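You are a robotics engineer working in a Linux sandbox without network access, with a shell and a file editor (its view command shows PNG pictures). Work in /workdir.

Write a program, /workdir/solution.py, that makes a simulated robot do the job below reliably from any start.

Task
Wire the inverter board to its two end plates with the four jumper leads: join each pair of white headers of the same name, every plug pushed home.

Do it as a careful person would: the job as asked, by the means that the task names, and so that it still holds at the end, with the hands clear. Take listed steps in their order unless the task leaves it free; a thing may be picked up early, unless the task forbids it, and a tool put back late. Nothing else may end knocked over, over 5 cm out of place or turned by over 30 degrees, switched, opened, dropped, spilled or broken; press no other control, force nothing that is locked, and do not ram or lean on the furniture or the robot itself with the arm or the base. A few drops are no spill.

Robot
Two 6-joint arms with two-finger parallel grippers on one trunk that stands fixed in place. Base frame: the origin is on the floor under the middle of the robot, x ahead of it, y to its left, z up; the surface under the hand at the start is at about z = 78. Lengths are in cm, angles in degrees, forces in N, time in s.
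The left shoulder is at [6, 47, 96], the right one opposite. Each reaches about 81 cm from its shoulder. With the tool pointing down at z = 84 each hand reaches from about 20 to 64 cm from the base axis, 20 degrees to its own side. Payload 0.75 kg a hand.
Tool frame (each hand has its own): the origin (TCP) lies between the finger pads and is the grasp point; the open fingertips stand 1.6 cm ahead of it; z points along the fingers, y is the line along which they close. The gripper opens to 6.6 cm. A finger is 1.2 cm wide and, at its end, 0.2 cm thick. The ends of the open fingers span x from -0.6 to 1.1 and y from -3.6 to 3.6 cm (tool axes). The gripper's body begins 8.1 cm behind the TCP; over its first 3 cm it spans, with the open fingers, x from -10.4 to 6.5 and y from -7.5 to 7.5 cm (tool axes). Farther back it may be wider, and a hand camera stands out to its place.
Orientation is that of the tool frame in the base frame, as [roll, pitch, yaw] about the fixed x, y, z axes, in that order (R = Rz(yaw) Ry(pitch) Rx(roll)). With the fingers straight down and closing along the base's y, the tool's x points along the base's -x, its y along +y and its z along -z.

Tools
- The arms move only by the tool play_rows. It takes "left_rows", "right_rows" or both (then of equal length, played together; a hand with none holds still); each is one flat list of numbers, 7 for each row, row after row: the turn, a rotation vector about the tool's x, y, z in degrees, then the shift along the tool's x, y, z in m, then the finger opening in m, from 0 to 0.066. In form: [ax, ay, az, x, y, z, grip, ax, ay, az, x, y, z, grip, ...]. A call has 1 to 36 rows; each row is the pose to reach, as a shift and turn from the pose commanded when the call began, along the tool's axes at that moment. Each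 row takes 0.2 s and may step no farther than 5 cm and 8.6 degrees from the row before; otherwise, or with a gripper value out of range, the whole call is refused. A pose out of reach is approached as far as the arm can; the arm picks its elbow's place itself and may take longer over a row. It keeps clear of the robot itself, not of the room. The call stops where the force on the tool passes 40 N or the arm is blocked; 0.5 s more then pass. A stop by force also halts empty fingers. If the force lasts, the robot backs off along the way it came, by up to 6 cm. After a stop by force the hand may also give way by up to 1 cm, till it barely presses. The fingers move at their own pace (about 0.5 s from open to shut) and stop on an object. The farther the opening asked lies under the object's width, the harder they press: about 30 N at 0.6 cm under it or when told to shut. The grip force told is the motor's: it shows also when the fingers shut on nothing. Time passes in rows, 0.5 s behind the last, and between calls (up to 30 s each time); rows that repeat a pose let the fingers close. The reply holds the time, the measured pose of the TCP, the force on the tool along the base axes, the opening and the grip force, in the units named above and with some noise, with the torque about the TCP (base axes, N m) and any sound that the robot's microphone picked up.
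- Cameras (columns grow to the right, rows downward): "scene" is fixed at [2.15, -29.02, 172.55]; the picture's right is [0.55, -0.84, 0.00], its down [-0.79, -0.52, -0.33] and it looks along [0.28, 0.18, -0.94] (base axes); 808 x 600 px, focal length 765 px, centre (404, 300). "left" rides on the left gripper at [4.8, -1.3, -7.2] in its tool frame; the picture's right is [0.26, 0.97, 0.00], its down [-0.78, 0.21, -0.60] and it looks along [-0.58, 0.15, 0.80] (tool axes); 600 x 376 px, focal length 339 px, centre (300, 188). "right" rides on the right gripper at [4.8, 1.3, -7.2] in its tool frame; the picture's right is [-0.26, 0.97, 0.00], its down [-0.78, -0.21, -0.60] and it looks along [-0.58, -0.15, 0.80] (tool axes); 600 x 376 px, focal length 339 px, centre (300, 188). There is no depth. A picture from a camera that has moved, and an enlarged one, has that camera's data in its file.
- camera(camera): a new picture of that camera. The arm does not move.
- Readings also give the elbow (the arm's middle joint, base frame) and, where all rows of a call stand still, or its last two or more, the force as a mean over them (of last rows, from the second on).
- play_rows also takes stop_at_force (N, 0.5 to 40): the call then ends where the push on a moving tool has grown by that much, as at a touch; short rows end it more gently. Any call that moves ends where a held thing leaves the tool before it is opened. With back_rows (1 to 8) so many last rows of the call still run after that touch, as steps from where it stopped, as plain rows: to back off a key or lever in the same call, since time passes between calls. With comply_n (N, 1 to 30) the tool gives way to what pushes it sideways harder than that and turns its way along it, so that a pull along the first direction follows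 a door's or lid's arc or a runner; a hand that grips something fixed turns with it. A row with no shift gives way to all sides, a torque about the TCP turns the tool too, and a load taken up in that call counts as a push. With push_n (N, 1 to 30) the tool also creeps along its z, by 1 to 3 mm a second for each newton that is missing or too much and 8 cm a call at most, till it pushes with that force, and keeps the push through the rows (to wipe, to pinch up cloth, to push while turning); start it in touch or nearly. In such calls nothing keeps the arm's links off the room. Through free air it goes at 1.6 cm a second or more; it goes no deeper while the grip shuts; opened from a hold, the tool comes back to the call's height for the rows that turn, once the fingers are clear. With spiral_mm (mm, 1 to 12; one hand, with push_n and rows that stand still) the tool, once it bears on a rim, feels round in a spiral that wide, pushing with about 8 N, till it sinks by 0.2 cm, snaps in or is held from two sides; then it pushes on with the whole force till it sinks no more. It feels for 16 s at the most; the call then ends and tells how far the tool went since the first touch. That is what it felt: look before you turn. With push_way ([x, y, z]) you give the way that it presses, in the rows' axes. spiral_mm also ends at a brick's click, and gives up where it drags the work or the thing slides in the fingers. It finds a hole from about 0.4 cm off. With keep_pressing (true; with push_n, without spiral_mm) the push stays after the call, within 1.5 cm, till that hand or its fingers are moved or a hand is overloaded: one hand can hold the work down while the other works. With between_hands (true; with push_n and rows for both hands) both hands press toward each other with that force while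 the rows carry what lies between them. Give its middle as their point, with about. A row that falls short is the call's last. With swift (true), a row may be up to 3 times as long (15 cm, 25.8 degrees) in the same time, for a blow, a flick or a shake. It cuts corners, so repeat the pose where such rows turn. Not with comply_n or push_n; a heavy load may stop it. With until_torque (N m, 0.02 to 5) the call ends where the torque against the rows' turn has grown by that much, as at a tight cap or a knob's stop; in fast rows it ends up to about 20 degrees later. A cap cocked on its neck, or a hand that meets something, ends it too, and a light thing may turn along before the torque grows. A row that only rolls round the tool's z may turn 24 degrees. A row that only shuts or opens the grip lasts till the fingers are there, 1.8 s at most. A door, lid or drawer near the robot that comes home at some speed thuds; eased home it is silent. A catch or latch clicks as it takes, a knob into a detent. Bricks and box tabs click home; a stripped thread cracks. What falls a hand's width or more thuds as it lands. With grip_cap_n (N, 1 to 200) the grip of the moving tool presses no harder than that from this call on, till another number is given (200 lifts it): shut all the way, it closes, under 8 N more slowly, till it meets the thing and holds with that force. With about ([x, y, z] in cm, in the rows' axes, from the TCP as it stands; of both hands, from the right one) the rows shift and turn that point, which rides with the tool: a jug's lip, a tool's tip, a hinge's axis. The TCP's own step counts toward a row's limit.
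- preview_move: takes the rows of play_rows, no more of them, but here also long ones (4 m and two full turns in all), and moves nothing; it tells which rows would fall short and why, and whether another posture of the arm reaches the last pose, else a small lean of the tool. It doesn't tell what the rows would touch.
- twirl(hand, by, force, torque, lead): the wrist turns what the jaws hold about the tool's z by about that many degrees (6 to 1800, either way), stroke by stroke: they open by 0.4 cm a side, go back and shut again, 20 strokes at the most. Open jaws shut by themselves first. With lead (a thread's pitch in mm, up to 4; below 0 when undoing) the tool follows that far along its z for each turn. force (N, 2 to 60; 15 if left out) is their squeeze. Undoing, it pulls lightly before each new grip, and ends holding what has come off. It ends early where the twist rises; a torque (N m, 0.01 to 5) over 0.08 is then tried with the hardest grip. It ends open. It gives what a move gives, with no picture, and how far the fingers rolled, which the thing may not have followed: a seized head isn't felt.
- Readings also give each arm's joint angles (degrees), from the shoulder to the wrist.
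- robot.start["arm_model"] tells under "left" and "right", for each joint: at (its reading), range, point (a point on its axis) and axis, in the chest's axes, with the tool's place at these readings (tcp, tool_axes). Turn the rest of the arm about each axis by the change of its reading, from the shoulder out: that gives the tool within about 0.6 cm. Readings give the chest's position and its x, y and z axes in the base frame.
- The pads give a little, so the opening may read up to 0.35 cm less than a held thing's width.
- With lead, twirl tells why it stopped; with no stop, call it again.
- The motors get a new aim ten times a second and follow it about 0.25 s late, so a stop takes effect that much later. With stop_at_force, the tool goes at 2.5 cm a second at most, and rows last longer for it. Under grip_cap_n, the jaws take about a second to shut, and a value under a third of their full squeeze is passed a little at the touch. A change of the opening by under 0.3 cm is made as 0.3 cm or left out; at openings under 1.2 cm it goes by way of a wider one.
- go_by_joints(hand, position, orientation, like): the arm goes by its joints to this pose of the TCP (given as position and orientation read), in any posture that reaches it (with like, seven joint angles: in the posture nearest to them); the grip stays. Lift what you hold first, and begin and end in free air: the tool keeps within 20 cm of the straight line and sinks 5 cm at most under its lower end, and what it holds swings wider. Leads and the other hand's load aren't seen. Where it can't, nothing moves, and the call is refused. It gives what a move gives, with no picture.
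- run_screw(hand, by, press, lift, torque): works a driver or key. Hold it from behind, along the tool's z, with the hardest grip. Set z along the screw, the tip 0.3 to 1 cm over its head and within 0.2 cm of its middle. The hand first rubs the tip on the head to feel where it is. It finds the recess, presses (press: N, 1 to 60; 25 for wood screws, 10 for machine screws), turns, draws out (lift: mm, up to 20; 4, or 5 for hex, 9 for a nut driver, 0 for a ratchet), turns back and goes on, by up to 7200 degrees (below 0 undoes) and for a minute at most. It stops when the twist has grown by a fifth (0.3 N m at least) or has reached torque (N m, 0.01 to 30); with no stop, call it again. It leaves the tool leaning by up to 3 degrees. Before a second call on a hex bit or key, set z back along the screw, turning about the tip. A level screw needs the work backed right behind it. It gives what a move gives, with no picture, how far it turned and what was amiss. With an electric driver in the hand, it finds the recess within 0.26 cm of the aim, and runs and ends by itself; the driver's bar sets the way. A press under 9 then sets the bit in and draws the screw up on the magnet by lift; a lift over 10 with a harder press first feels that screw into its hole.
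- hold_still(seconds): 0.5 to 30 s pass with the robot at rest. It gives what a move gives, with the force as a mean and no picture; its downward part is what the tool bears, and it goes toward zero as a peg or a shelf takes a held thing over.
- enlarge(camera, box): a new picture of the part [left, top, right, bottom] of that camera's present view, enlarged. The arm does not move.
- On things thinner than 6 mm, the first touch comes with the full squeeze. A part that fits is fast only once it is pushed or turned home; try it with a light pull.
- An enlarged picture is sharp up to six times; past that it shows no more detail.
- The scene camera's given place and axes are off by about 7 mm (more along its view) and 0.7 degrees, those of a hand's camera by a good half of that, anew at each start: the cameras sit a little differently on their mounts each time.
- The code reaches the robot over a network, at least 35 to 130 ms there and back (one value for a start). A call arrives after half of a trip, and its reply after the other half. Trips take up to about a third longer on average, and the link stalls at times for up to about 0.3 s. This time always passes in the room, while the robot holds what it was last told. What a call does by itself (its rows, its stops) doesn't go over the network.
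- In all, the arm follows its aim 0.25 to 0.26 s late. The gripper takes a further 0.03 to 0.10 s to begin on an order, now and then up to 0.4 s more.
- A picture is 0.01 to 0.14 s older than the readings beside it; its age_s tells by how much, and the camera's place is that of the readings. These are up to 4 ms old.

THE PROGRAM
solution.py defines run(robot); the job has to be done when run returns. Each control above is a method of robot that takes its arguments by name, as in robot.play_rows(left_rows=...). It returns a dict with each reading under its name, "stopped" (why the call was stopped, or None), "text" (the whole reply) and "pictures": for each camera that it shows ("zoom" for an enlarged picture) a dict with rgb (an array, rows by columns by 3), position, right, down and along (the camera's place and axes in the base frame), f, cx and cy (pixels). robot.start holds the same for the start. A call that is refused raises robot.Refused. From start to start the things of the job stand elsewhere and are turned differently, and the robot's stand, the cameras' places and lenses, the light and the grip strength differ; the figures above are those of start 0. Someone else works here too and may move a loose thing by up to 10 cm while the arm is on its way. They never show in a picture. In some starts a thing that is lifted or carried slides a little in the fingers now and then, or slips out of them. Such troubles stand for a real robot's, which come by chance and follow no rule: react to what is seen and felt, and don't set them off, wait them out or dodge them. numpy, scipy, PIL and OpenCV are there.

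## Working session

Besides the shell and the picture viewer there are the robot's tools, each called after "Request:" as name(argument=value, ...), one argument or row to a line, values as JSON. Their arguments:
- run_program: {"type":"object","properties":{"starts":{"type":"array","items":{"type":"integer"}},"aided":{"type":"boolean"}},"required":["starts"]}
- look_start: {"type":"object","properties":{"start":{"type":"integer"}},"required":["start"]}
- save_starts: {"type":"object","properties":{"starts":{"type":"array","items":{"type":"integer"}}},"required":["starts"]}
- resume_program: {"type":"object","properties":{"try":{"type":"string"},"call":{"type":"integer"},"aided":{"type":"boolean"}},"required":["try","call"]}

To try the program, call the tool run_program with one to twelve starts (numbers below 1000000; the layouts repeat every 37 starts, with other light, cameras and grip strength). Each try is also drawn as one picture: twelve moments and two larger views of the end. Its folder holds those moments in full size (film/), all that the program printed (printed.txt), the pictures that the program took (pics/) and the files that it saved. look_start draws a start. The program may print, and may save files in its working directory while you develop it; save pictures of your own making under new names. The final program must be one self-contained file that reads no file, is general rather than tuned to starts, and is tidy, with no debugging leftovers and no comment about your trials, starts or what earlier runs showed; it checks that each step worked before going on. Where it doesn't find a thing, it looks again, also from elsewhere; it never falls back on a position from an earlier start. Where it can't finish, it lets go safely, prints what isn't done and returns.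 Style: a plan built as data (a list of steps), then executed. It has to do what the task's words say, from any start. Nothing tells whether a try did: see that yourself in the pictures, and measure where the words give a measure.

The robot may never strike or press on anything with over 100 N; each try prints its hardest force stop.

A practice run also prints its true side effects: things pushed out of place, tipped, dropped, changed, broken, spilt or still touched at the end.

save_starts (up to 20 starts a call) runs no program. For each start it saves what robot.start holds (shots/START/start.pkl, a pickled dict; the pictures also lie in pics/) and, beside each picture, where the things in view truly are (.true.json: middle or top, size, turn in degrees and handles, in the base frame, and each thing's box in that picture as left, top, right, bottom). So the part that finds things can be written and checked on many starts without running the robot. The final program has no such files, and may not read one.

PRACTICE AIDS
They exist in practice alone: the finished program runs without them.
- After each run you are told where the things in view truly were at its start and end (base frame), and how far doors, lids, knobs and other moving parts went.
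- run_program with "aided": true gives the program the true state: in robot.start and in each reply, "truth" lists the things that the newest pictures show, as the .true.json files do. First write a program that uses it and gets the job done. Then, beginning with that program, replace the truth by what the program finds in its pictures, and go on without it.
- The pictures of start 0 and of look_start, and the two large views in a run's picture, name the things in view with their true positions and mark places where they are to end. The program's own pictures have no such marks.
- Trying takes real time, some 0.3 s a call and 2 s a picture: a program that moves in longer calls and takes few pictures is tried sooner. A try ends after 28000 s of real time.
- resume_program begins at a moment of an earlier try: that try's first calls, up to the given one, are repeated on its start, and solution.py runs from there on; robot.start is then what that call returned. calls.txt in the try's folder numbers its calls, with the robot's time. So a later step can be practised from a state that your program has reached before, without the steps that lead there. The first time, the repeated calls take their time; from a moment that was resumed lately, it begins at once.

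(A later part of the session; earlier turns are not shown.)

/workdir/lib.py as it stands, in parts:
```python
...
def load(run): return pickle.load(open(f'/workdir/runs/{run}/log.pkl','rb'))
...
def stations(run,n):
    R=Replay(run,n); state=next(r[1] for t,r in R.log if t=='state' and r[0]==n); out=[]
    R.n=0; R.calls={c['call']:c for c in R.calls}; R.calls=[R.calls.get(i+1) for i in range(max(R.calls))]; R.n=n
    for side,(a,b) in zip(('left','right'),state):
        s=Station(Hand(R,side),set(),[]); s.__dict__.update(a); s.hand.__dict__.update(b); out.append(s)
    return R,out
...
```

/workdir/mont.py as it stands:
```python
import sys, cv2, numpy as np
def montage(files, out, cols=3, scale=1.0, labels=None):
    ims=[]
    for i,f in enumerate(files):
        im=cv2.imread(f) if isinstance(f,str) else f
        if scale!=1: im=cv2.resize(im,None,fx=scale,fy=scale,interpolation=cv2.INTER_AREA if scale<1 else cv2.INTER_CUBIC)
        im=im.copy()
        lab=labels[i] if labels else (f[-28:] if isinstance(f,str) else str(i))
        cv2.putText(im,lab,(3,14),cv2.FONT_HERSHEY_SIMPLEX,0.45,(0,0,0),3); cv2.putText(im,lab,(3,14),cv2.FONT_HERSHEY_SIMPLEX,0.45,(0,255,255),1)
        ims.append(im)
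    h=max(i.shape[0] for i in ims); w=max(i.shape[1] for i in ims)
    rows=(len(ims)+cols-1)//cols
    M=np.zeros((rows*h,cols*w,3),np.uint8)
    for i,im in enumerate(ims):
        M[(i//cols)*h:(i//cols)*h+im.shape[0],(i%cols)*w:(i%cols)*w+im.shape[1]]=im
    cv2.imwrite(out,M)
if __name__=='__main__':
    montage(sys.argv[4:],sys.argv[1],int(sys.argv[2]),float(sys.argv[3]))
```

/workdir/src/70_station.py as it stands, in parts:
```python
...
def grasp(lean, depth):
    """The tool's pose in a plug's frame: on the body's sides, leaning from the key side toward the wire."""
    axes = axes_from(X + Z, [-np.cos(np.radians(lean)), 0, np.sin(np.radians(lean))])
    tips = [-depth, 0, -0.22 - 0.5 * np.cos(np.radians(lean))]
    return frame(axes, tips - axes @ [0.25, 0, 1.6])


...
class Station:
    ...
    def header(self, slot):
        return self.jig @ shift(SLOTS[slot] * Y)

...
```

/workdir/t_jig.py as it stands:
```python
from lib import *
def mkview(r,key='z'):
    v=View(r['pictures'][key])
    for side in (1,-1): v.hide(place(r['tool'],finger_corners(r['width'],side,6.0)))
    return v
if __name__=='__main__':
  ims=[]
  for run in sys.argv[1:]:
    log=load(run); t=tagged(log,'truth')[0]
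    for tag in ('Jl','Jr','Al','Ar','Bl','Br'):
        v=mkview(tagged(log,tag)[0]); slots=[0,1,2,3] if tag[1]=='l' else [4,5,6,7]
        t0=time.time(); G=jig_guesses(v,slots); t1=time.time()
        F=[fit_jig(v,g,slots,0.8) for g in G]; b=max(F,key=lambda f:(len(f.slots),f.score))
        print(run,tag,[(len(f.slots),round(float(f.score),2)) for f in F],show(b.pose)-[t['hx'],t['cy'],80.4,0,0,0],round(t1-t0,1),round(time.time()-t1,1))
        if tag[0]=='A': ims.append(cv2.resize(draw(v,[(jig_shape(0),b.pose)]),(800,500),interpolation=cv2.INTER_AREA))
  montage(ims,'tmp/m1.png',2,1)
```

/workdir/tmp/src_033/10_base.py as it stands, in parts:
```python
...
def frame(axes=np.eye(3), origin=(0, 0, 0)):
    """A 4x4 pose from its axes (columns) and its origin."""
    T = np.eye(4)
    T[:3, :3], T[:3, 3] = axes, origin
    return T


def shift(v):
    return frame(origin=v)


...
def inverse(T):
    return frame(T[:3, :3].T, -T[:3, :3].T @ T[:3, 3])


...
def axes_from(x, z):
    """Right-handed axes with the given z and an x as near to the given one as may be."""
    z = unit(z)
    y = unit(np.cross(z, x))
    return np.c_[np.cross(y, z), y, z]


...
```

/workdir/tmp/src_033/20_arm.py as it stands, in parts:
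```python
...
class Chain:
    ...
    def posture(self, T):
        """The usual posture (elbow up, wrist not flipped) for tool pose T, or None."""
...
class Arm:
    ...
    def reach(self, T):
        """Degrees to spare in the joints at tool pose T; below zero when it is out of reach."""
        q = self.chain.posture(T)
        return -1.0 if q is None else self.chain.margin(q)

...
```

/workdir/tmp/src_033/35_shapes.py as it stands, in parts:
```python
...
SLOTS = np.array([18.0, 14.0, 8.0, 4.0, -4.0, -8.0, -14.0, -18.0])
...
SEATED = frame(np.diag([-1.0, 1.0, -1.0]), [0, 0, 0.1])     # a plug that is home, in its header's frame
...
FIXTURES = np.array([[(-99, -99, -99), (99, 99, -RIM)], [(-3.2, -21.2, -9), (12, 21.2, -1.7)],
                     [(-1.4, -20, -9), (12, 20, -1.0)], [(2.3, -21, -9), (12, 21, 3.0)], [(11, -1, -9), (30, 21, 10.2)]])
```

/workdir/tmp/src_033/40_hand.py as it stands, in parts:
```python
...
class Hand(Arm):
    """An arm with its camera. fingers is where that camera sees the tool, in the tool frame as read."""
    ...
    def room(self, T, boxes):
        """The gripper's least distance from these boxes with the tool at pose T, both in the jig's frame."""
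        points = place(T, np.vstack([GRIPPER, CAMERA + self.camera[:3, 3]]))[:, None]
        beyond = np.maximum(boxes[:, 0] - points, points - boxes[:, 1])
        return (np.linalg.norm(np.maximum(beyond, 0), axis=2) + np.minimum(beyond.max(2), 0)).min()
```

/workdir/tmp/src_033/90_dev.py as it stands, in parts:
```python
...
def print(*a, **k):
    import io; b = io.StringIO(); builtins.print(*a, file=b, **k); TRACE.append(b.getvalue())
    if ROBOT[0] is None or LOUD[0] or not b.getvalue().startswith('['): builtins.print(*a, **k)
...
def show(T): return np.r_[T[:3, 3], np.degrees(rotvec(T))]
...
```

Request:
run_program(
  starts=[0,1,4,5,7,8],
)

```text
start 0: the program ran to its end; ended at 551 s after 494 calls; force stops 1, the hardest at 40 N; side effects: none; picture: runs/035_start0/film.png
truly, at the start (base frame, cm): jumper lead middle [28.3, 3.2, 78.2]; white jumper plug middle [27.5, 13.7, 78.4], turned -176.0 degrees; white jumper plug middle [29.1, -7.2, 78.4], turned 4.0 degrees; jumper lead middle [31.2, -34.7, 78.2]; white jumper plug middle [28.7, -24.5, 78.4], turned -167.0 degrees; white jumper plug middle [33.6, -44.9, 78.4], turned 13.0 degrees; jumper lead middle [30.4, -0.9, 78.2]; white jumper plug middle [29.8, 9.6, 78.4], turned -177.0 degrees; white jumper plug middle [31.0, -11.4, 78.4], turned 3.0 degrees; jumper lead middle [32.4, -29.9, 78.2]; white jumper plug middle [30.0, -19.7, 78.4], turned -167.0 degrees; white jumper plug middle [34.8, -40.1, 78.4], turned 13.0 degrees; wiring chart middle [53.1, -3.5, 84.2], turned -90.0 degrees; fan plate of the leaning inverter of the left stac middle [61.4, 1.1, 79.8], turned -90.0 degrees; ink pad middle [59.0, 13.8, 78.8], turned -90.0 degrees; fan rotor of the leaning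 inverter of the left stac middle [62.7, 1.1, 80.4], turned to 0.0 degrees (shut 0.0, open 360.0)
truly, at the end (base frame, cm): jumper lead middle [40.4, -0.1, 85.1]; white jumper plug middle [38.8, 5.0, 80.7], turned -90.0 degrees; white jumper plug middle [38.8, -5.0, 80.7], turned -89.0 degrees; jumper lead middle [39.3, -21.9, 85.6]; white jumper plug middle [38.8, -17.0, 80.7], turned -89.0 degrees; white jumper plug middle [38.8, -27.0, 80.7], turned -90.0 degrees; jumper lead middle [40.7, 0.6, 86.6]; white jumper plug middle [41.1, -2.7, 82.3], turned 49.0 degrees; white jumper plug middle [38.8, 1.0, 80.7], turned -90.0 degrees; jumper lead middle [39.4, -25.9, 85.5]; white jumper plug middle [38.8, -21.0, 80.7], turned -90.0 degrees; white jumper plug middle [38.8, -31.0, 80.7], turned -89.0 degrees; ink pad middle [59.0, 13.8, 78.8], turned -90.0 degrees; red rocker switch of the inverter in work middle [61.8, -38.3, 79.8], turned to -11.0 degrees (shut -11.0, open 11.0); wiring chart middle [53.1, -3.5, 84.2], turned -90.0 degrees; outlet plate of the inverter in work middle [63.8, -41.5, 79.1], turned 90.0 degrees
truly, parts that move: fan rotor of the leaning inverter of the left stac turns from 0 (shut) to 360 (open) degrees: 0 at the start, 0 to 0 on the way, 0 at the end; red rocker switch of the inverter in work turns from -11 (shut) to 11 (open) degrees: -11 at the start, -11 to -11 on the way, -11 at the end
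left hand, second_end: the lead's free plug was not found
left hand, second_end: the lead's free plug was not found
right hand, second_end: the right arm was stopped: stopped in row 1 (right hand): the force on the tool passed its limit at 40 N (the readings are from after the stop); the commanded pose is now the measured one
left hand, second_end: the lead's free plug was not found
left hand, second_end: the lead's free plug was not found
not done: left side, second_end, lead 1

start 1: the program ran to its end; ended at 456 s after 429 calls; force stops 0; side effects: none; picture: runs/035_start1/film.png
truly, at the start (base frame, cm): jumper lead middle [27.8, 11.8, 78.2]; white jumper plug middle [28.5, 22.3, 78.4], turned 176.0 degrees; white jumper plug middle [27.1, 1.4, 78.4], turned -4.0 degrees; jumper lead middle [26.6, -16.6, 78.2]; white jumper plug middle [26.5, -6.1, 78.4], turned -180.0 degrees; white jumper plug middle [26.6, -27.0, 78.4], turned 0.0 degrees; jumper lead middle [33.7, 13.2, 78.2]; white jumper plug middle [35.7, 23.5, 78.4], turned 169.0 degrees; white jumper plug middle [31.8, 2.9, 78.4], turned -11.0 degrees; jumper lead middle [33.5, -17.9, 78.2]; white jumper plug middle [30.4, -7.9, 78.4], turned -163.0 degrees; white jumper plug middle [36.6, -27.9, 78.4], turned 17.0 degrees; wiring chart middle [53.1, 6.5, 84.2], turned -90.0 degrees; route card middle [53.8, -13.0, 78.1], turned -87.0 degrees; terminal knob middle [57.8, 13.5, 79.1], turned -90.0 degrees; fan plate of the leaning inverter of the left stac middle [61.4, 11.1, 79.8], turned -90.0 degrees
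truly, at the end (base frame, cm): jumper lead middle [39.5, 10.0, 85.6]; white jumper plug middle [38.8, 15.0, 80.7], turned -90.0 degrees; white jumper plug middle [38.8, 5.0, 80.9], turned -89.0 degrees; jumper lead middle [39.6, -15.8, 85.5]; white jumper plug middle [38.8, -11.0, 80.7], turned -90.0 degrees; white jumper plug middle [38.8, -21.0, 80.7], turned -90.0 degrees; jumper lead middle [39.3, 6.0, 85.6]; white jumper plug middle [38.8, 11.0, 80.8], turned -90.0 degrees; white jumper plug middle [38.8, 1.0, 80.7], turned -90.0 degrees; jumper lead middle [39.4, -11.9, 85.6]; white jumper plug middle [38.8, -7.0, 80.8], turned -90.0 degrees; white jumper plug middle [38.8, -17.0, 80.7], turned -91.0 degrees; ink pad middle [59.0, 23.8, 78.8], turned -90.0 degrees; red rocker switch of the inverter in work middle [61.8, -28.3, 79.8], turned to -11.0 degrees (shut -11.0, open 11.0); wiring chart middle [53.1, 6.5, 84.2], turned -90.0 degrees
truly, parts that move: red rocker switch of the inverter in work turns from -11 (shut) to 11 (open) degrees: -11 at the start, -11 to -11 on the way, -11 at the end

start 4: the program ran to its end; ended at 335 s after 328 calls; force stops 0; side effects: none; picture: runs/035_start4/film.png
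truly, at the start (base frame, cm): jumper lead middle [42.8, -4.6, 78.2]; white jumper plug middle [44.8, 5.6, 78.4], turned 169.0 degrees; white jumper plug middle [40.7, -14.9, 78.4], turned -11.0 degrees; jumper lead middle [44.8, -27.2, 78.2]; white jumper plug middle [45.2, -16.7, 78.4], turned 178.0 degrees; white jumper plug middle [44.4, -37.6, 78.4], turned -2.0 degrees; jumper lead middle [48.2, 0.3, 78.2]; white jumper plug middle [47.9, 10.8, 78.4], turned -179.0 degrees; white jumper plug middle [48.5, -10.2, 78.4], turned 1.0 degrees; jumper lead middle [49.7, -31.1, 78.2]; white jumper plug middle [46.1, -21.2, 78.4], turned -160.0 degrees; white jumper plug middle [53.3, -40.9, 78.4], turned 20.0 degrees; wiring chart middle [68.1, -3.5, 84.2], turned -90.0 degrees; route card middle [68.8, -23.0, 78.1], turned -87.0 degrees; ink pad middle [74.0, 13.8, 78.8], turned -90.0 degrees
truly, at the end (base frame, cm): jumper lead middle [42.8, -4.6, 78.2]; white jumper plug middle [44.8, 5.6, 78.4], turned 169.0 degrees; white jumper plug middle [40.7, -14.9, 78.4], turned -11.0 degrees; jumper lead middle [54.3, -26.0, 85.6]; white jumper plug middle [53.8, -21.0, 80.7], turned -90.0 degrees; white jumper plug middle [53.8, -31.0, 80.8], turned -90.0 degrees; jumper lead middle [48.2, 0.3, 78.2]; white jumper plug middle [47.9, 10.8, 78.4], turned -179.0 degrees; white jumper plug middle [48.5, -10.2, 78.4], turned 1.0 degrees; jumper lead middle [54.3, -22.0, 85.6]; white jumper plug middle [53.8, -17.0, 80.7], turned -90.0 degrees; white jumper plug middle [53.8, -27.0, 80.7], turned -89.0 degrees; ink pad middle [74.0, 13.8, 78.8], turned -90.0 degrees; red rocker switch of the inverter in work middle [76.8, -38.3, 79.8], turned to -11.0 degrees (shut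 -11.0, open 11.0); wiring chart middle [68.1, -3.5, 84.2], turned -90.0 degrees; outlet plate of the inverter in work middle [78.8, -41.5, 79.1], turned 90.0 degrees
truly, parts that move: red rocker switch of the inverter in work turns from -11 (shut) to 11 (open) degrees: -11 at the start, -11 to -11 on the way, -11 at the end; fan rotor of the leaning inverter of the left stac turns from 0 (shut) to 360 (open) degrees: 0 at the start, 0 to 0 on the way, 0 at the end; fan rotor of the flat inverter of the left stack turns from 0 (shut) to 360 (open) degrees: 0 at the start, 0 to 0 on the way, 0 at the end
left hand, first_end: the plug is out of reach
left hand, first_end: the plug is out of reach
right hand, first_end: the plug is not where it was seen
left hand, first_end: the plug is out of reach
left hand, first_end: the plug is out of reach
left hand, second_end: the first plug is not in
left hand, second_end: the first plug is not in
left hand, first_end: the plug is out of reach
left hand, first_end: the plug is out of reach
left hand, second_end: the first plug is not in
left hand, second_end: the first plug is not in
not done: left side, first_end, lead 0
not done: left side, second_end, lead 0
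not done: left side, first_end, lead 1
not done: left side, second_end, lead 1

start 5: the program ran to its end; ended at 486 s after 416 calls; force stops 0; side effects: none; picture: runs/035_start5/film.png
truly, at the start (base frame, cm): jumper lead middle [40.3, 8.4, 78.2]; white jumper plug middle [40.3, 18.8, 78.4], turned 180.0 degrees; white jumper plug middle [40.3, -2.1, 78.4], turned 0.0 degrees; jumper lead middle [43.8, -16.3, 78.2]; white jumper plug middle [41.7, -6.0, 78.4], turned -169.0 degrees; white jumper plug middle [45.8, -26.6, 78.4], turned 11.0 degrees; jumper lead middle [44.3, 13.1, 78.2]; white jumper plug middle [46.8, 23.3, 78.4], turned 166.0 degrees; white jumper plug middle [41.8, 3.0, 78.4], turned -14.0 degrees; jumper lead middle [45.9, 0.9, 78.2]; white jumper plug middle [45.1, 11.4, 78.4], turned -176.0 degrees; white jumper plug middle [46.7, -9.5, 78.4], turned 4.0 degrees; route card middle [68.8, -8.0, 78.1], turned -87.0 degrees
truly, at the end (base frame, cm): jumper lead middle [54.5, 11.0, 85.6]; white jumper plug middle [53.8, 16.0, 80.7], turned -89.0 degrees; white jumper plug middle [53.8, 6.0, 80.7], turned -90.0 degrees; jumper lead middle [54.4, -11.0, 85.6]; white jumper plug middle [53.8, -6.0, 80.8], turned -90.0 degrees; white jumper plug middle [53.8, -16.0, 80.7], turned -91.0 degrees; jumper lead middle [54.6, 15.0, 85.5]; white jumper plug middle [53.8, 20.0, 80.7], turned -88.0 degrees; white jumper plug middle [53.8, 10.0, 80.7], turned -90.0 degrees; jumper lead middle [45.9, 1.0, 78.2]; white jumper plug middle [45.1, 11.4, 78.4], turned -175.0 degrees; white jumper plug middle [46.7, -9.5, 78.4], turned 4.0 degrees; red rocker switch of the inverter in work middle [76.8, -23.3, 79.8], turned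 to -11.0 degrees (shut -11.0, open 11.0); ink pad middle [74.0, 28.8, 78.8], turned -90.0 degrees; outlet plate of the inverter in work middle [78.8, -26.5, 79.1], turned 90.0 degrees; route card middle [68.8, -8.0, 78.1], turned -87.0 degrees
truly, parts that move: red rocker switch of the inverter in work turns from -11 (shut) to 11 (open) degrees: -11 at the start, -11 to -11 on the way, -11 at the end
left hand, first_end: the fingers do not get round the plug
right hand, first_end: the plug is out of reach
right hand, first_end: the plug is out of reach
right hand, first_end: the plug is out of reach
right hand, first_end: the plug is out of reach
right hand, second_end: the first plug is not in
right hand, second_end: the first plug is not in
not done: right side, first_end, lead 1
not done: right side, second_end, lead 1

start 7: the program ran to its end; ended at 814 s after 648 calls; force stops 1, the hardest at 40 N; side effects: none; picture: runs/035_start7/film.png
truly, at the start (base frame, cm): jumper lead middle [27.4, 21.4, 78.2]; white jumper plug middle [29.2, 31.8, 78.4], turned 170.0 degrees; white jumper plug middle [25.6, 11.1, 78.4], turned -10.0 degrees; jumper lead middle [30.0, -12.4, 78.2]; white jumper plug middle [28.6, -2.0, 78.4], turned -173.0 degrees; white jumper plug middle [31.3, -22.8, 78.4], turned 7.0 degrees; jumper lead middle [32.6, 21.2, 78.2]; white jumper plug middle [32.4, 31.7, 78.4], turned -179.0 degrees; white jumper plug middle [32.8, 10.7, 78.4], turned 1.0 degrees; jumper lead middle [34.3, -10.9, 78.2]; white jumper plug middle [31.9, -0.7, 78.4], turned -167.0 degrees; white jumper plug middle [36.7, -21.2, 78.4], turned 13.0 degrees; wiring chart middle [53.1, 16.5, 84.2], turned -90.0 degrees; ink pad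 middle [59.0, 33.8, 78.8], turned -90.0 degrees; terminal knob middle [57.8, 23.5, 79.1], turned -90.0 degrees; fan plate of the leaning inverter of the left stac middle [61.4, 21.1, 79.8], turned -90.0 degrees
truly, at the end (base frame, cm): jumper lead middle [36.9, 20.6, 81.3]; white jumper plug middle [40.0, 28.7, 79.0], turned -169.0 degrees; white jumper plug middle [31.1, 13.3, 78.8], turned -27.0 degrees; jumper lead middle [39.4, -2.0, 85.6]; white jumper plug middle [38.8, 3.0, 80.7], turned -90.0 degrees; white jumper plug middle [38.8, -7.0, 80.7], turned -90.0 degrees; jumper lead middle [37.9, 17.9, 81.6]; white jumper plug middle [38.8, 25.0, 80.8], turned -90.0 degrees; jumper lead middle [39.5, -6.0, 85.5]; white jumper plug middle [38.8, -1.0, 80.7], turned -90.0 degrees; white jumper plug middle [38.8, -11.0, 80.7], turned -90.0 degrees; ink pad middle [59.0, 33.8, 78.8], turned -90.0 degrees; wiring chart middle [53.1, 16.5, 84.2], turned -90.0 degrees; terminal knob middle [57.8, 23.5, 79.1], turned -90.0 degrees; red rocker switch of the inverter in work middle [61.8, -18.3, 79.8], turned to -11.0 degrees (shut -11.0, open 11.0)
truly, parts that move: red rocker switch of the inverter in work turns from -11 (shut) to 11 (open) degrees: -11 at the start, -11 to -11 on the way, -11 at the end
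left hand, first_end: the left hand cannot reach [36.7 23.7 82.3]
left hand, second_end: the left arm was stopped: stopped in row 1 (left hand): the force on the tool passed its limit at 40 N (the readings are from after the stop); the commanded pose is now the measured one
left hand, second_end: the plug does not enter the header
left hand, second_end: the lead's free plug was not found
left hand, second_end: the lead's free plug was not found
left hand, first_end: the plug in the fingers cannot be made out
left hand, first_end: no loose lead was found
left hand, second_end: the first plug is not in
left hand, second_end: the first plug is not in
not done: left side, second_end, lead 0
not done: left side, first_end, lead 1
not done: left side, second_end, lead 1

start 8: the program ran to its end; ended at 324 s after 305 calls; force stops 0; side effects: none; picture: runs/035_start8/film.png
truly, at the start (base frame, cm): jumper lead middle [37.3, 13.4, 78.2]; white jumper plug middle [38.2, 23.8, 78.4], turned 175.0 degrees; white jumper plug middle [36.3, 2.9, 78.4], turned -5.0 degrees; jumper lead middle [36.8, -20.7, 78.2]; white jumper plug middle [37.9, -10.3, 78.4], turned 174.0 degrees; white jumper plug middle [35.7, -31.2, 78.4], turned -6.0 degrees; jumper lead middle [41.3, 11.9, 78.2]; white jumper plug middle [41.8, 22.4, 78.4], turned 177.0 degrees; white jumper plug middle [40.8, 1.4, 78.4], turned -3.0 degrees; jumper lead middle [43.8, -3.5, 78.2]; white jumper plug middle [44.0, 7.0, 78.4], turned 179.0 degrees; white jumper plug middle [43.6, -14.0, 78.4], turned -1.0 degrees; wiring chart middle [63.1, 6.5, 84.2], turned -90.0 degrees; route card middle [63.8, -13.0, 78.1], turned -87.0 degrees; terminal knob middle [67.7, 13.5, 79.1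], turned -90.0 degrees; ink pad middle [69.0, 23.8, 78.8], turned -90.0 degrees
truly, at the end (base frame, cm): jumper lead middle [42.5, 16.8, 78.6]; white jumper plug middle [37.3, 23.1, 79.7], turned 178.0 degrees; white jumper plug middle [45.7, 7.1, 78.5], turned 113.0 degrees; jumper lead middle [49.6, -16.0, 85.5]; white jumper plug middle [48.8, -11.0, 80.7], turned -90.0 degrees; white jumper plug middle [48.8, -21.0, 80.7], turned -90.0 degrees; jumper lead middle [49.4, 8.1, 81.5]; white jumper plug middle [48.8, 15.0, 80.7], turned -90.0 degrees; white jumper plug middle [45.1, -0.3, 78.7], turned -38.0 degrees; jumper lead middle [43.8, -3.5, 78.2]; white jumper plug middle [44.0, 7.0, 78.4], turned 179.0 degrees; white jumper plug middle [43.6, -14.0, 78.4], turned -1.0 degrees; ink pad middle [69.0, 23.8, 78.8], turned -90.0 degrees; wiring chart middle [63.1, 6.5, 84.2], turned -90.0 degrees; terminal knob middle [67.7, 13.5, 79.1], turned -90.0 degrees
truly, parts that move: red rocker switch of the inverter in work turns from -11 (shut) to 11 (open) degrees: -11 at the start, -11 to -11 on the way, -11 at the end
left hand, first_end: the plug has not stayed in the header
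left hand, first_end: the plug in the fingers cannot be made out
right hand, first_end: the fingers do not get round the plug
right hand, first_end: the jig was not found
left hand, first_end: the plug is out of reach
left hand, first_end: the plug is out of reach
left hand, second_end: the first plug is not in
left hand, second_end: the first plug is not in
left hand, first_end: the plug is out of reach
left hand, first_end: the plug is out of reach
left hand, second_end: the first plug is not in
left hand, second_end: the first plug is not in
right hand, first_end: the jig was not found
right hand, first_end: the jig was not found
right hand, second_end: the first plug is not in
right hand, second_end: the first plug is not in
not done: left side, first_end, lead 0
not done: left side, second_end, lead 0
not done: left side, first_end, lead 1
not done: left side, second_end, lead 1
not done: right side, first_end, lead 1
not done: right side, second_end, lead 1
```

```bash
cd /workdir && for s in 4 5 8; do echo == $s; grep "leads\|options\|grasp\|TROUBLE\|landed" runs/035_start$s/trace.txt | cut -c1-260 | sed 's/array//g' | head -24; done
```

```text
== 4
[26] leads 6 [(([-6., 13.]), 2, 0.7, 0), (([-11.,   9.]), 2, 0.69, 0), (([ -4., -18.]), 1, 0.0, 0)]
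[26] options [(inf, ([-5.9 , 23.85])), (inf, ([-5.38,  3.09])), (inf, ([-9.01, 18.72])), (inf, ([-13.11,  -1.72]))]
[26] grasp inf 26 0
[26] TROUBLE the plug is out of reach
[34] leads 6 [(([-11.,   9.]), 2, 0.7, 0), (([-6., 13.]), 2, 0.7, 0)]
[34] options [(inf, ([-5.9 , 23.85])), (inf, ([-5.38,  3.09])), (inf, ([-9.01, 18.72])), (inf, ([-13.1 ,  -1.71]))]
[34] grasp inf 26 0
[34] TROUBLE the plug is out of reach
[57] leads 8 [(([ -9., -14.]), 2, 0.8, 0), (([ -4., -18.]), 2, 0.76, 0), (([-6., 13.]), 2, 0.75, 0), (([-11.,   8.]), 2, 0.7, 0)]
[57] options [(1.27, ([ -0.57, -27.99])), (3.75, ([-7.69, -8.47])), (1.65, ([-8.59, -3.96])), (1.13, ([ -9.39, -24.7 ]))]
[57] grasp 0.61 44 0
[60] grasp 0.68 44 0
[65] landed [ 0.17 -0.15 -0.16]
[67] landed [ 0.11 -0.12 -0.14]
[125] grasp 0.08 46 0
[127] grasp 0.08 46 0
[132] landed [ 0.13 -0.04  0.09]
[168] leads 6 [(([-6., 13.]), 2, 0.76, 0), (([ -4., -18.]), 2, 0.75, 0), (([-11.,   8.]), 2, 0.71, 0)]
[168] options [(1.34, ([ -0.57, -27.97])), (3.24, ([-7.66, -8.51]))]
[168] grasp 1.08 33 0
[170] grasp 1.48 33 0
[176] TROUBLE the plug is not where it was seen
[189] leads 6 [(([ -4., -18.]), 2, 0.75, 0), (([-6., 13.]), 2, 0.74, 0), (([-11.,   8.]), 2, 0.72, 0)]
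[189] options [(1.28, ([ -0.56, -28.  ])), (3.42, ([-7.66, -8.49]))]
== 5
[19] leads 7 [(([-10.,  11.]), 2, 0.81, 0), (([-14.,   6.]), 2, 0.66, 0), (([-8., -1.]), 2, 0.61, 0)]
[19] options [(0.74, ([-7.07, 21.37])), (1.18, ([-12.03,   1.08])), (1.23, ([-13.53,  -4.  ])), (1.16, ([-13.5 ,  16.86]))]
[19] grasp 0.28 40 0
[22] grasp 0.16 40 0
[27] landed [ 0.05 -0.22 -0.4 ]
[29] landed [ 0.06 -0.23 -0.38]
[31] landed [ 0.05 -0.19 -0.4 ]
[33] landed [ 0.05 -0.18 -0.4 ]
[33] TROUBLE the fingers do not get round the plug
[44] leads 7 [(([-10.,  11.]), 2, 0.81, 0), (([-14.,   6.]), 2, 0.66, 0), (([-8., -1.]), 2, 0.63, 0)]
[44] options [(0.78, ([-7.07, 21.37])), (1.18, ([-12.03,   1.09])), (1.23, ([-13.51,  16.86])), (1.23, ([-13.53,  -4.  ]))]
[44] grasp 0.32 40 0
[46] grasp 0.16 40 0
[51] landed [ 0.04 -0.15 -0.26]
[53] landed [ 0.05 -0.14 -0.25]
[55] landed [ 0.05 -0.16 -0.24]
[57] landed [ 0.06 -0.07 -0.23]
[93] grasp 0.35 54 0
[95] grasp 0.15 46 0
[102] landed [-0.01  0.06  0.  ]
[155] leads 5 [(([-14.,   6.]), 2, 0.69, 0), (([-8., -1.]), 2, 0.66, 0)]
[155] options [(1.23, ([-13.53,  -3.98])), (1.12, ([-13.51,  16.88]))]
[155] grasp 0.48 33 0
[157] grasp 0.4 33 0
== 8
[20] leads 8 [(([-5., -0.]), 2, 0.69, 0), (([-8., 15.]), 2, 0.67, 0), (([-12.,  16.]), 2, 0.65, 0)]
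[20] options [(1.2, ([-12.47,   6.1 ])), (0.64, ([-10.6 ,  26.83])), (0.56, ([-7.04, 25.42])), (1.06, ([-8.06,  4.65]))]
[20] grasp 0.1 40 0
[23] grasp 0.23 40 0
[28] landed [-0.05  0.   -0.08]
[61] TROUBLE the plug has not stayed in the header
[73] leads 7 [(([-5., -0.]), 2, 0.68, 0), (([-12.,  16.]), 2, 0.65, 0)]
[73] options [(1.2, ([-12.47,   6.09])), (0.64, ([-10.6 ,  26.83])), (inf, ([-4.88, 10.16])), (inf, ([ -5.25, -10.62]))]
[73] grasp 0.08 40 0
[75] grasp 0.08 40 0
[80] landed [-0.05 -0.12 -0.14]
[105] TROUBLE the plug in the fingers cannot be made out
[139] leads 4 [(([-5., -1.]), 2, 0.76, 0), (([-12., -18.]), 2, 0.75, 0)]
[139] options [(1.15, ([-11.01,  -7.55])), (0.72, ([-13.17, -28.23])), (1.82, ([-4.91,  9.64])), (2.99, ([ -5.28, -11.11]))]
[139] grasp 0.08 40 0
[142] grasp 0.08 40 0
[147] landed [ 0.    0.13 -0.15]
[184] grasp 0.33 46 8
[186] grasp 0.24 54 0
[193] landed [0.02 0.06 0.05]
[230] leads 2 [(([-5., -1.]), 2, 0.74, 0)]
[230] options [(1.94, ([-4.92,  9.65])), (3.12, ([ -5.27, -11.11]))]
[230] grasp 1.05 40 0
[233] grasp 0.35 40 0
```

```bash
cd /workdir && cat lib.py | head -70
```

```text
import glob,pickle,sys
exec(''.join(open(f).read() for f in sorted(glob.glob('/workdir/src/[1-8]*.py'))+['/workdir/src/90_dev.py']))
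from mont import montage
def load(run): return pickle.load(open(f'/workdir/runs/{run}/log.pkl','rb'))
def tagged(log,tag): return [r for t,r in log if t==tag]
def rectify(view,x0,x1,y0,y1,z=78.15,k=30):
    ys=np.arange(y1,y0,-1/k); xs=np.arange(x1,x0,-1/k)
    P=np.stack(np.broadcast_arrays(xs[:,None],ys[None,:],z),-1)
    return lookup(view.rgb,view.pixels(P))[:,:,::-1].clip(0,255).astype(np.uint8)
def decoded(r):
    r=dict(r)
    if 'pictures' in r:
        r['pictures']={c:{**p,'rgb':(cv2.imdecode(p['rgb'],1)[:,:,::-1].copy() if np.ndim(p['rgb'])<3 else p['rgb'])} for c,p in r['pictures'].items()}
    return r
class End(Exception): pass
class Replay:
    """plays a log back; after call n the next reply is that of call n+1"""
    class Refused(Exception): pass
    def __init__(s,run,n=0):
        s.log=load(run); s.start=s.log[0][1]; s.calls=[r for t,r in s.log[1:] if isinstance(r,dict) and 'call' in r]; s.n=n; s.tag=''
    def __getattr__(s,name):
        def call(**kw):
            if s.n>=len(s.calls): raise End()
            r=s.calls[s.n]; s.n+=1
            if r['name']!=name: raise End(f'call {s.n}: {r["name"]} != {name}')
            return decoded(r)
        return call
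    def hand(s,side,n):
        """a Hand as it stood after call n"""
        h=Hand(s,side); r=[c for c in s.calls[:n] if side+'_position' in c]
        if r: h.read(r[-1]); h.aim=h.q.copy()
        s.n=n
        return h
def scatter(panels,name,cols=3,size=(420,300)):
    """panels: list of (title, [(x,y,colour,line)])"""
    ims=[]
    for title,series in panels:
        W,H=size; im=np.full((H,W,3),255,np.uint8)
        xs=np.concatenate([np.ravel(s[0]) for s in series]); ys=np.concatenate([np.ravel(s[1]) for s in series])
        x0,x1,y0,y1=np.nanmin(xs),np.nanmax(xs)+1e-9,np.nanmin(ys),np.nanmax(ys)+1e-9
        P=lambda x,y:(int(45+(x-x0)/(x1-x0)*(W-55)),int(H-22-(y-y0)/(y1-y0)*(H-45)))
        if x0<0<x1: cv2.line(im,P(0,y0),P(0,y1),(200,200,200))
        if y0<0<y1: cv2.line(im,P(x0,0),P(x1,0),(200,200,200))
        for k,s in enumerate(series):
            col=[(200,0,0),(0,0,220),(0,150,0),(0,0,0),(200,0,200),(0,160,220)][k%6]
            pts=[P(x,y) for x,y in zip(s[0],s[1]) if np.isfinite(x+y)]
            for p in pts: cv2.circle(im,p,2,col,-1)
            if len(s)>2: cv2.polylines(im,[np.array(pts)],False,col)
        for t,p in ((title,(50,14)),(f'{x0:.2f}',(40,H-5)),(f'{x1:.2f}',(W-50,H-5)),(f'{y0:.2f}',(0,H-24)),(f'{y1:.2f}',(0,28))): cv2.putText(im,t,p,0,0.42,(0,0,0),1)
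        ims.append(im)
    while len(ims)%cols: ims.append(ims[0]*0+255)
    cv2.imwrite(name,np.vstack([np.hstack(ims[i:i+cols]) for i in range(0,len(ims),cols)]))
def stations(run,n):
    R=Replay(run,n); state=next(r[1] for t,r in R.log if t=='state' and r[0]==n); out=[]
    R.n=0; R.calls={c['call']:c for c in R.calls}; R.calls=[R.calls.get(i+1) for i in range(max(R.calls))]; R.n=n
    for side,(a,b) in zip(('left','right'),state):
        s=Station(Hand(R,side),set(),[]); s.__dict__.update(a); s.hand.__dict__.update(b); out.append(s)
    return R,out
def crop(im,u,size=120,k=2.5): return cv2.resize(cv2.getRectSubPix(im,(size,size),tuple(map(float,u))),None,fx=k,fy=k)
def sheet(ims,name,cols=4):
    ims=list(ims)
    while len(ims)%cols: ims.append(ims[0]*0)
    cv2.imwrite(name,np.vstack([np.hstack(ims[i:i+cols]) for i in range(0,len(ims),cols)]))
```

```bash
cd /workdir && cat > t10.py <<'E'
from lib import *
R,S=stations('035_start4',26); s=S[0]; h=s.hand
print(show(s.jig), s.pairs, np.degrees(h.chain.limits).T)
for slot in s.slots:
  for lean in (26,33,40,46,54,62):
    home=s.header(slot)@SEATED@grasp(lean,0)
    q=h.chain.posture(home)
    print(slot,lean,round(h.reach(home),1),round(h.reach(s.header(slot) @ shift([-4, 0, 4]) @ SEATED @ grasp(lean + 9, 0)),1),round(h.room(inverse(s.jig)@home,FIXTURES),2),None if q is None else np.degrees(q).round())
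E
python3 t10.py; ls runs/035_start4/dbg_0[0-3]*; grep -h "\] jig\|face\|votes" runs/035_start4/trace.txt | head -5
```

```text
[ 53.69 -13.63  80.4    0.     0.    -1.37] [(0, 2), (1, 3)] [[-175. -104.    2. -175.    1. -175.]
 [ 175.   70.  178.  175.  126.  175.]]
0 26 17.1 27.4 1.28 [ 56.  53.  75. -88.  47. 119.]
0 33 18.6 27.9 2.58 [ 54.  51.  73. -76.  44. 107.]
0 40 19.2 27.5 3.23 [ 53.  51.  70. -62.  43.  94.]
0 46 19.0 26.4 3.39 [ 52.  51.  66. -50.  44.  82.]
0 54 17.5 23.8 2.96 [ 50.  53.  59. -36.  49.  68.]
0 62 14.2 19.5 2.51 [ 48.  56.  49. -24.  57.  57.]
1 26 11.1 21.3 1.28 [ 58.  59.  62. -81.  50. 110.]
1 33 12.2 21.4 2.58 [ 57.  58.  60. -69.  48.  99.]
1 40 12.4 20.5 3.23 [ 56.  58.  56. -56.  48.  87.]
1 46 11.6 18.8 3.39 [ 54.  58.  51. -46.  51.  76.]
1 54 8.8 14.9 2.96 [ 53.  61.  41. -33.  58.  64.]
1 62 1.4 6.2 2.51 [ 51.  69.  24. -22.  70.  54.]
2 26 -1.0 8.0 1.28 None
2 33 -1.0 6.3 2.58 None
2 40 -1.0 0.2 3.23 None
2 46 -1.0 -1.0 3.39 None
2 54 -1.0 -1.0 2.96 None
2 62 -1.0 -1.0 2.51 None
3 26 -1.0 -1.0 1.28 None
3 33 -1.0 -1.0 2.58 None
3 40 -1.0 -1.0 3.23 None
3 46 -1.0 -1.0 3.39 None
3 54 -1.0 -1.0 2.96 None
3 62 -1.0 -1.0 2.51 None
runs/035_start4/dbg_008_jig.jpg
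runs/035_start4/dbg_014_jig.jpg
runs/035_start4/dbg_018_face.jpg
runs/035_start4/dbg_026_jig.jpg
runs/035_start4/dbg_026_leads.jpg
runs/035_start4/dbg_034_jig.jpg
runs/035_start4/dbg_034_leads.jpg
[8] jig 0.55 [ 52.47 -13.73  81.03   0.19  -1.35  -1.71]
[14] jig 0.67 [ 52.63 -13.54  80.86   0.15  -0.76  -1.56]
[18] face 0.91 [ 53.69 -13.63  81.07   1.02   0.29  -1.37]
[18] votes [ 1.5  -0.54]
[26] jig 0.84 [ 52.81 -13.59  81.01   0.25  -1.12  -1.44]
```

```bash
cd /workdir && ls shots/0 shots/0/pics 2>/dev/null | head -20; python3 - <<'E'
import json,glob
f=glob.glob('/workdir/shots/4/**/*scene.true.json',recursive=True)[0]
d=json.load(open(f)); print(type(d)); 
for t in (d if isinstance(d,list) else d['things'])[:4]: print(t)
E
sed -n 1,30p t_leads.py
```

```text
shots/0:
pics
start.pkl

shots/0/pics:
000_left.json
000_left.png
000_left.true.json
000_right.json
000_right.png
000_right.true.json
000_scene.json
000_scene.png
000_scene.true.json
<class 'dict'>
{'name': 'jumper lead', 'centre': [42.8, -4.6, 78.2], 'corners': [[44.6, 4.7, 78.4], [44.6, 4.7, 78.4], [40.9, -14.0, 78.4], [40.9, -14.0, 78.4]], 'top_z': 78.5, 'box': [360, 315, 393, 345]}
{'name': 'white jumper plug', 'centre': [44.8, 5.6, 78.4], 'size': [1.1, 0.9, 2.0], 'yaw': 169.0, 'tilt': 90, 'foot_top_z': [78.0, 78.9]}
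{'name': 'white jumper plug', 'centre': [40.7, -14.9, 78.4], 'size': [1.1, 0.9, 2.0], 'yaw': -11.0, 'tilt': 90, 'foot_top_z': [78.0, 78.9], 'box': [389, 302, 407, 320]}
{'name': 'jumper lead', 'centre': [44.8, -27.2, 78.2], 'corners': [[45.2, -17.7, 78.4], [45.2, -17.7, 78.4], [44.5, -36.7, 78.4], [44.5, -36.7, 78.4]], 'top_z': 78.5, 'box': [381, 157, 480, 270]}
from lib import *
from t_jig import mkview
def drawleads(v,J,leads,fits,k=16):
    g=Ground(v,J,(-20,4),(-38,38),0.3); im=lookup(v.rgb,g.pixels)[::-1,::-1,::-1].clip(0,255).astype(np.uint8).copy(); im[~g.seen[::-1,::-1]]//=3
    P=lambda p:(int((38-p[1])*k),int((4-p[0])*k))
    for n,l in enumerate(leads):
        col=[(255,255,0),(255,0,255),(0,255,255),(255,128,0),(0,255,0)][n%5]
        for p in l.wire[::3]: cv2.circle(im,P(p),1,col,-1)
        for T in l.plugs: cv2.arrowedLine(im,P(place(T,-Z)),P(place(T,Z*1.6)),col if T[2,0]>0.7 else (0,0,255),1,tipLength=0.2)
        cv2.putText(im,f'{n}:{l.merit:.2f} u{[leads.index(o) for o in l.under]}',P(l.wire[30]+[0.5,0]),0,0.5,col,1)
    for f in fits: cv2.putText(im,f'{f.score:.2f}',P(place(inverse(J),f.pose[:3,3])+[-1.6,1,0]),0,0.4,(255,255,255),1)
    return im
if __name__=='__main__':
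  ims=[]
  for run in sys.argv[2:]:
    log=load(run)
    for tag in sys.argv[1].split(','):
        v=mkview(tagged(log,tag)[0]); slots=[0,1,2,3] if tag[1]=='l' else [4,5,6,7]
        J=max([fit_jig(v,g,slots,0.8) for g in jig_guesses(v,slots)],key=lambda f:(len(f.slots),f.score)).pose
        t0=time.time(); leads=find_leads(v,J); print(run,tag,len(find_leads.fits),len(leads),round(time.time()-t0,1))
        ims.append(drawleads(v,J,leads,find_leads.fits))
  montage(ims,'tmp/m1.png',1,1)
```

```bash
cd /workdir && cat > layouts.py <<'E'
from lib import *
import json
def layout(n):
    start=pickle.load(open(f'shots/{n}/start.pkl','rb'))
    things=json.load(open(f'shots/{n}/pics/000_scene.true.json'))['things']
    for c in ('left','right'): things+= json.load(open(f'shots/{n}/pics/000_{c}.true.json'))['things']
    ref={'wiring chart':(-14.3,-9.5),'ink pad':(-20.2,-26.8),'route card':(-15,10),'red rocker switch of the inverter in work':(-23,25.3)}
    jig=next((np.array(t['centre'][:2])+ref[t['name']] for t in things if t['name'] in ref),None)
    plugs={}
    for t in things:
        if t['name']=='white jumper plug':
            a=np.radians(t['yaw']-90); plugs[tuple(t['centre'])]=frame(axes_from(Z,[np.cos(a),np.sin(a),0]),t['centre'])
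    return start,jig,list(plugs.values())
class R0: pass
def hands(start):
    r=R0(); r.start=start
    return [Hand(r,s) for s in ('left','right')]
if __name__=='__main__':
  for n in range(37):
    start,jig,plugs=layout(n); H=hands(start); J=frame(origin=[*jig,80.4]); row=''
    for h in H:
        row+=' |'
        for y in SLOTS:
            hd=J@shift(y*Y)
            v=max(min(h.reach(hd@SEATED@grasp(l,0)),h.reach(hd@shift([-4,0,4])@SEATED@grasp(l+9,0))) for l in (33,44))
            row+=f'{v:3.0f}' if v>0 else '  .'
    print(f'{n:2d}',jig,row, np.round(start['chest position'],1))
E
python3 layouts.py
```

```text
 0 [ 38.8 -13. ]  | 32 27 16  6  .  .  .  . | 16 24 32 37 38 35 30 24 [-0.  0. 96.]
 1 [38.8 -3. ]  | 39 40 32 27 12  .  .  . |  .  . 16 24 35 40 38 35 [-0. -0. 96.]
 2 [43.8  2. ]  | 33 35 35 31 18  9  .  . |  .  .  .  9 25 31 38 35 [ 0.  0. 96.]
 3 [38.8 -3. ]  | 39 40 32 27 12  .  .  . |  .  . 16 24 35 40 38 35 [-0.  0. 96.]
 4 [ 53.8 -13. ]  | 20 13  .  .  .  .  .  . |  .  9 20 26 32 30 25 19 [-0.  0. 96.]
 5 [53.8  2. ]  | 31 31 27 22  7  .  .  . |  .  .  .  . 15 22 29 31 [-0.  0. 96.]
 6 [48.8 -8. ]  | 32 27 17  8  .  .  .  . |  .  3 17 24 34 35 29 25 [-0.  0. 96.]
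 7 [38.8  7. ]  | 32 35 39 40 30 24 12  . |  .  .  .  . 20 27 35 40 [ 0.  0. 96.]
 8 [48.8 -3. ]  | 34 33 25 19  .  .  .  . |  .  .  6 15 28 33 36 31 [ 0. -0. 96.]
 9 [38.8 -3. ]  | 39 40 32 27 12  .  .  . |  .  . 16 24 35 40 38 35 [-0. -0. 96.]
10 [38.8 -8. ]  | 38 34 25 18  .  .  .  . |  2 14 25 31 41 39 34 31 [ 0.  0. 96.]
11 [38.8 -8. ]  | 38 34 25 18  .  .  .  . |  2 14 25 31 41 39 34 31 [-0.  0. 96.]
12 [48.8  2. ]  | 32 35 32 27 13  3  .  . |  .  .  .  3 21 27 34 35 [ 0.  0. 96.]
13 [43.8 -3. ]  | 36 37 29 24  7  .  .  . |  .  . 12 20 32 37 35 32 [ 0. -0. 96.]
14 [48.8  2. ]  | 32 35 32 27 13  3  .  . |  .  .  .  3 21 27 34 35 [-0. -0. 96.]
15 [38.8  2. ]  | 36 39 39 34 22 14  .  . |  .  .  2 14 28 34 41 39 [-0. -0. 96.]
16 [48.8  2. ]  | 32 35 32 27 13  3  .  . |  .  .  .  3 21 27 34 35 [ 0. -0. 96.]
17 [ 38.8 -13. ]  | 32 27 16  6  .  .  .  . | 16 24 32 37 38 35 30 24 [-0. -0. 96.]
18 [48.8  7. ]  | 26 31 34 33 22 15  .  . |  .  .  .  . 11 19 28 33 [ 0. -0. 96.]
19 [48.8  7. ]  | 26 31 34 33 22 15  .  . |  .  .  .  . 11 19 28 33 [ 0.  0. 96.]Traceback (most recent call last):
  File "/workdir/layouts.py", line 20, in <module>
    start,jig,plugs=layout(n); H=hands(start); J=frame(origin=[*jig,80.4]); row=''
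                                                              ^^^^^^^^^^^
TypeError: Value after * must be an iterable, not NoneType
```

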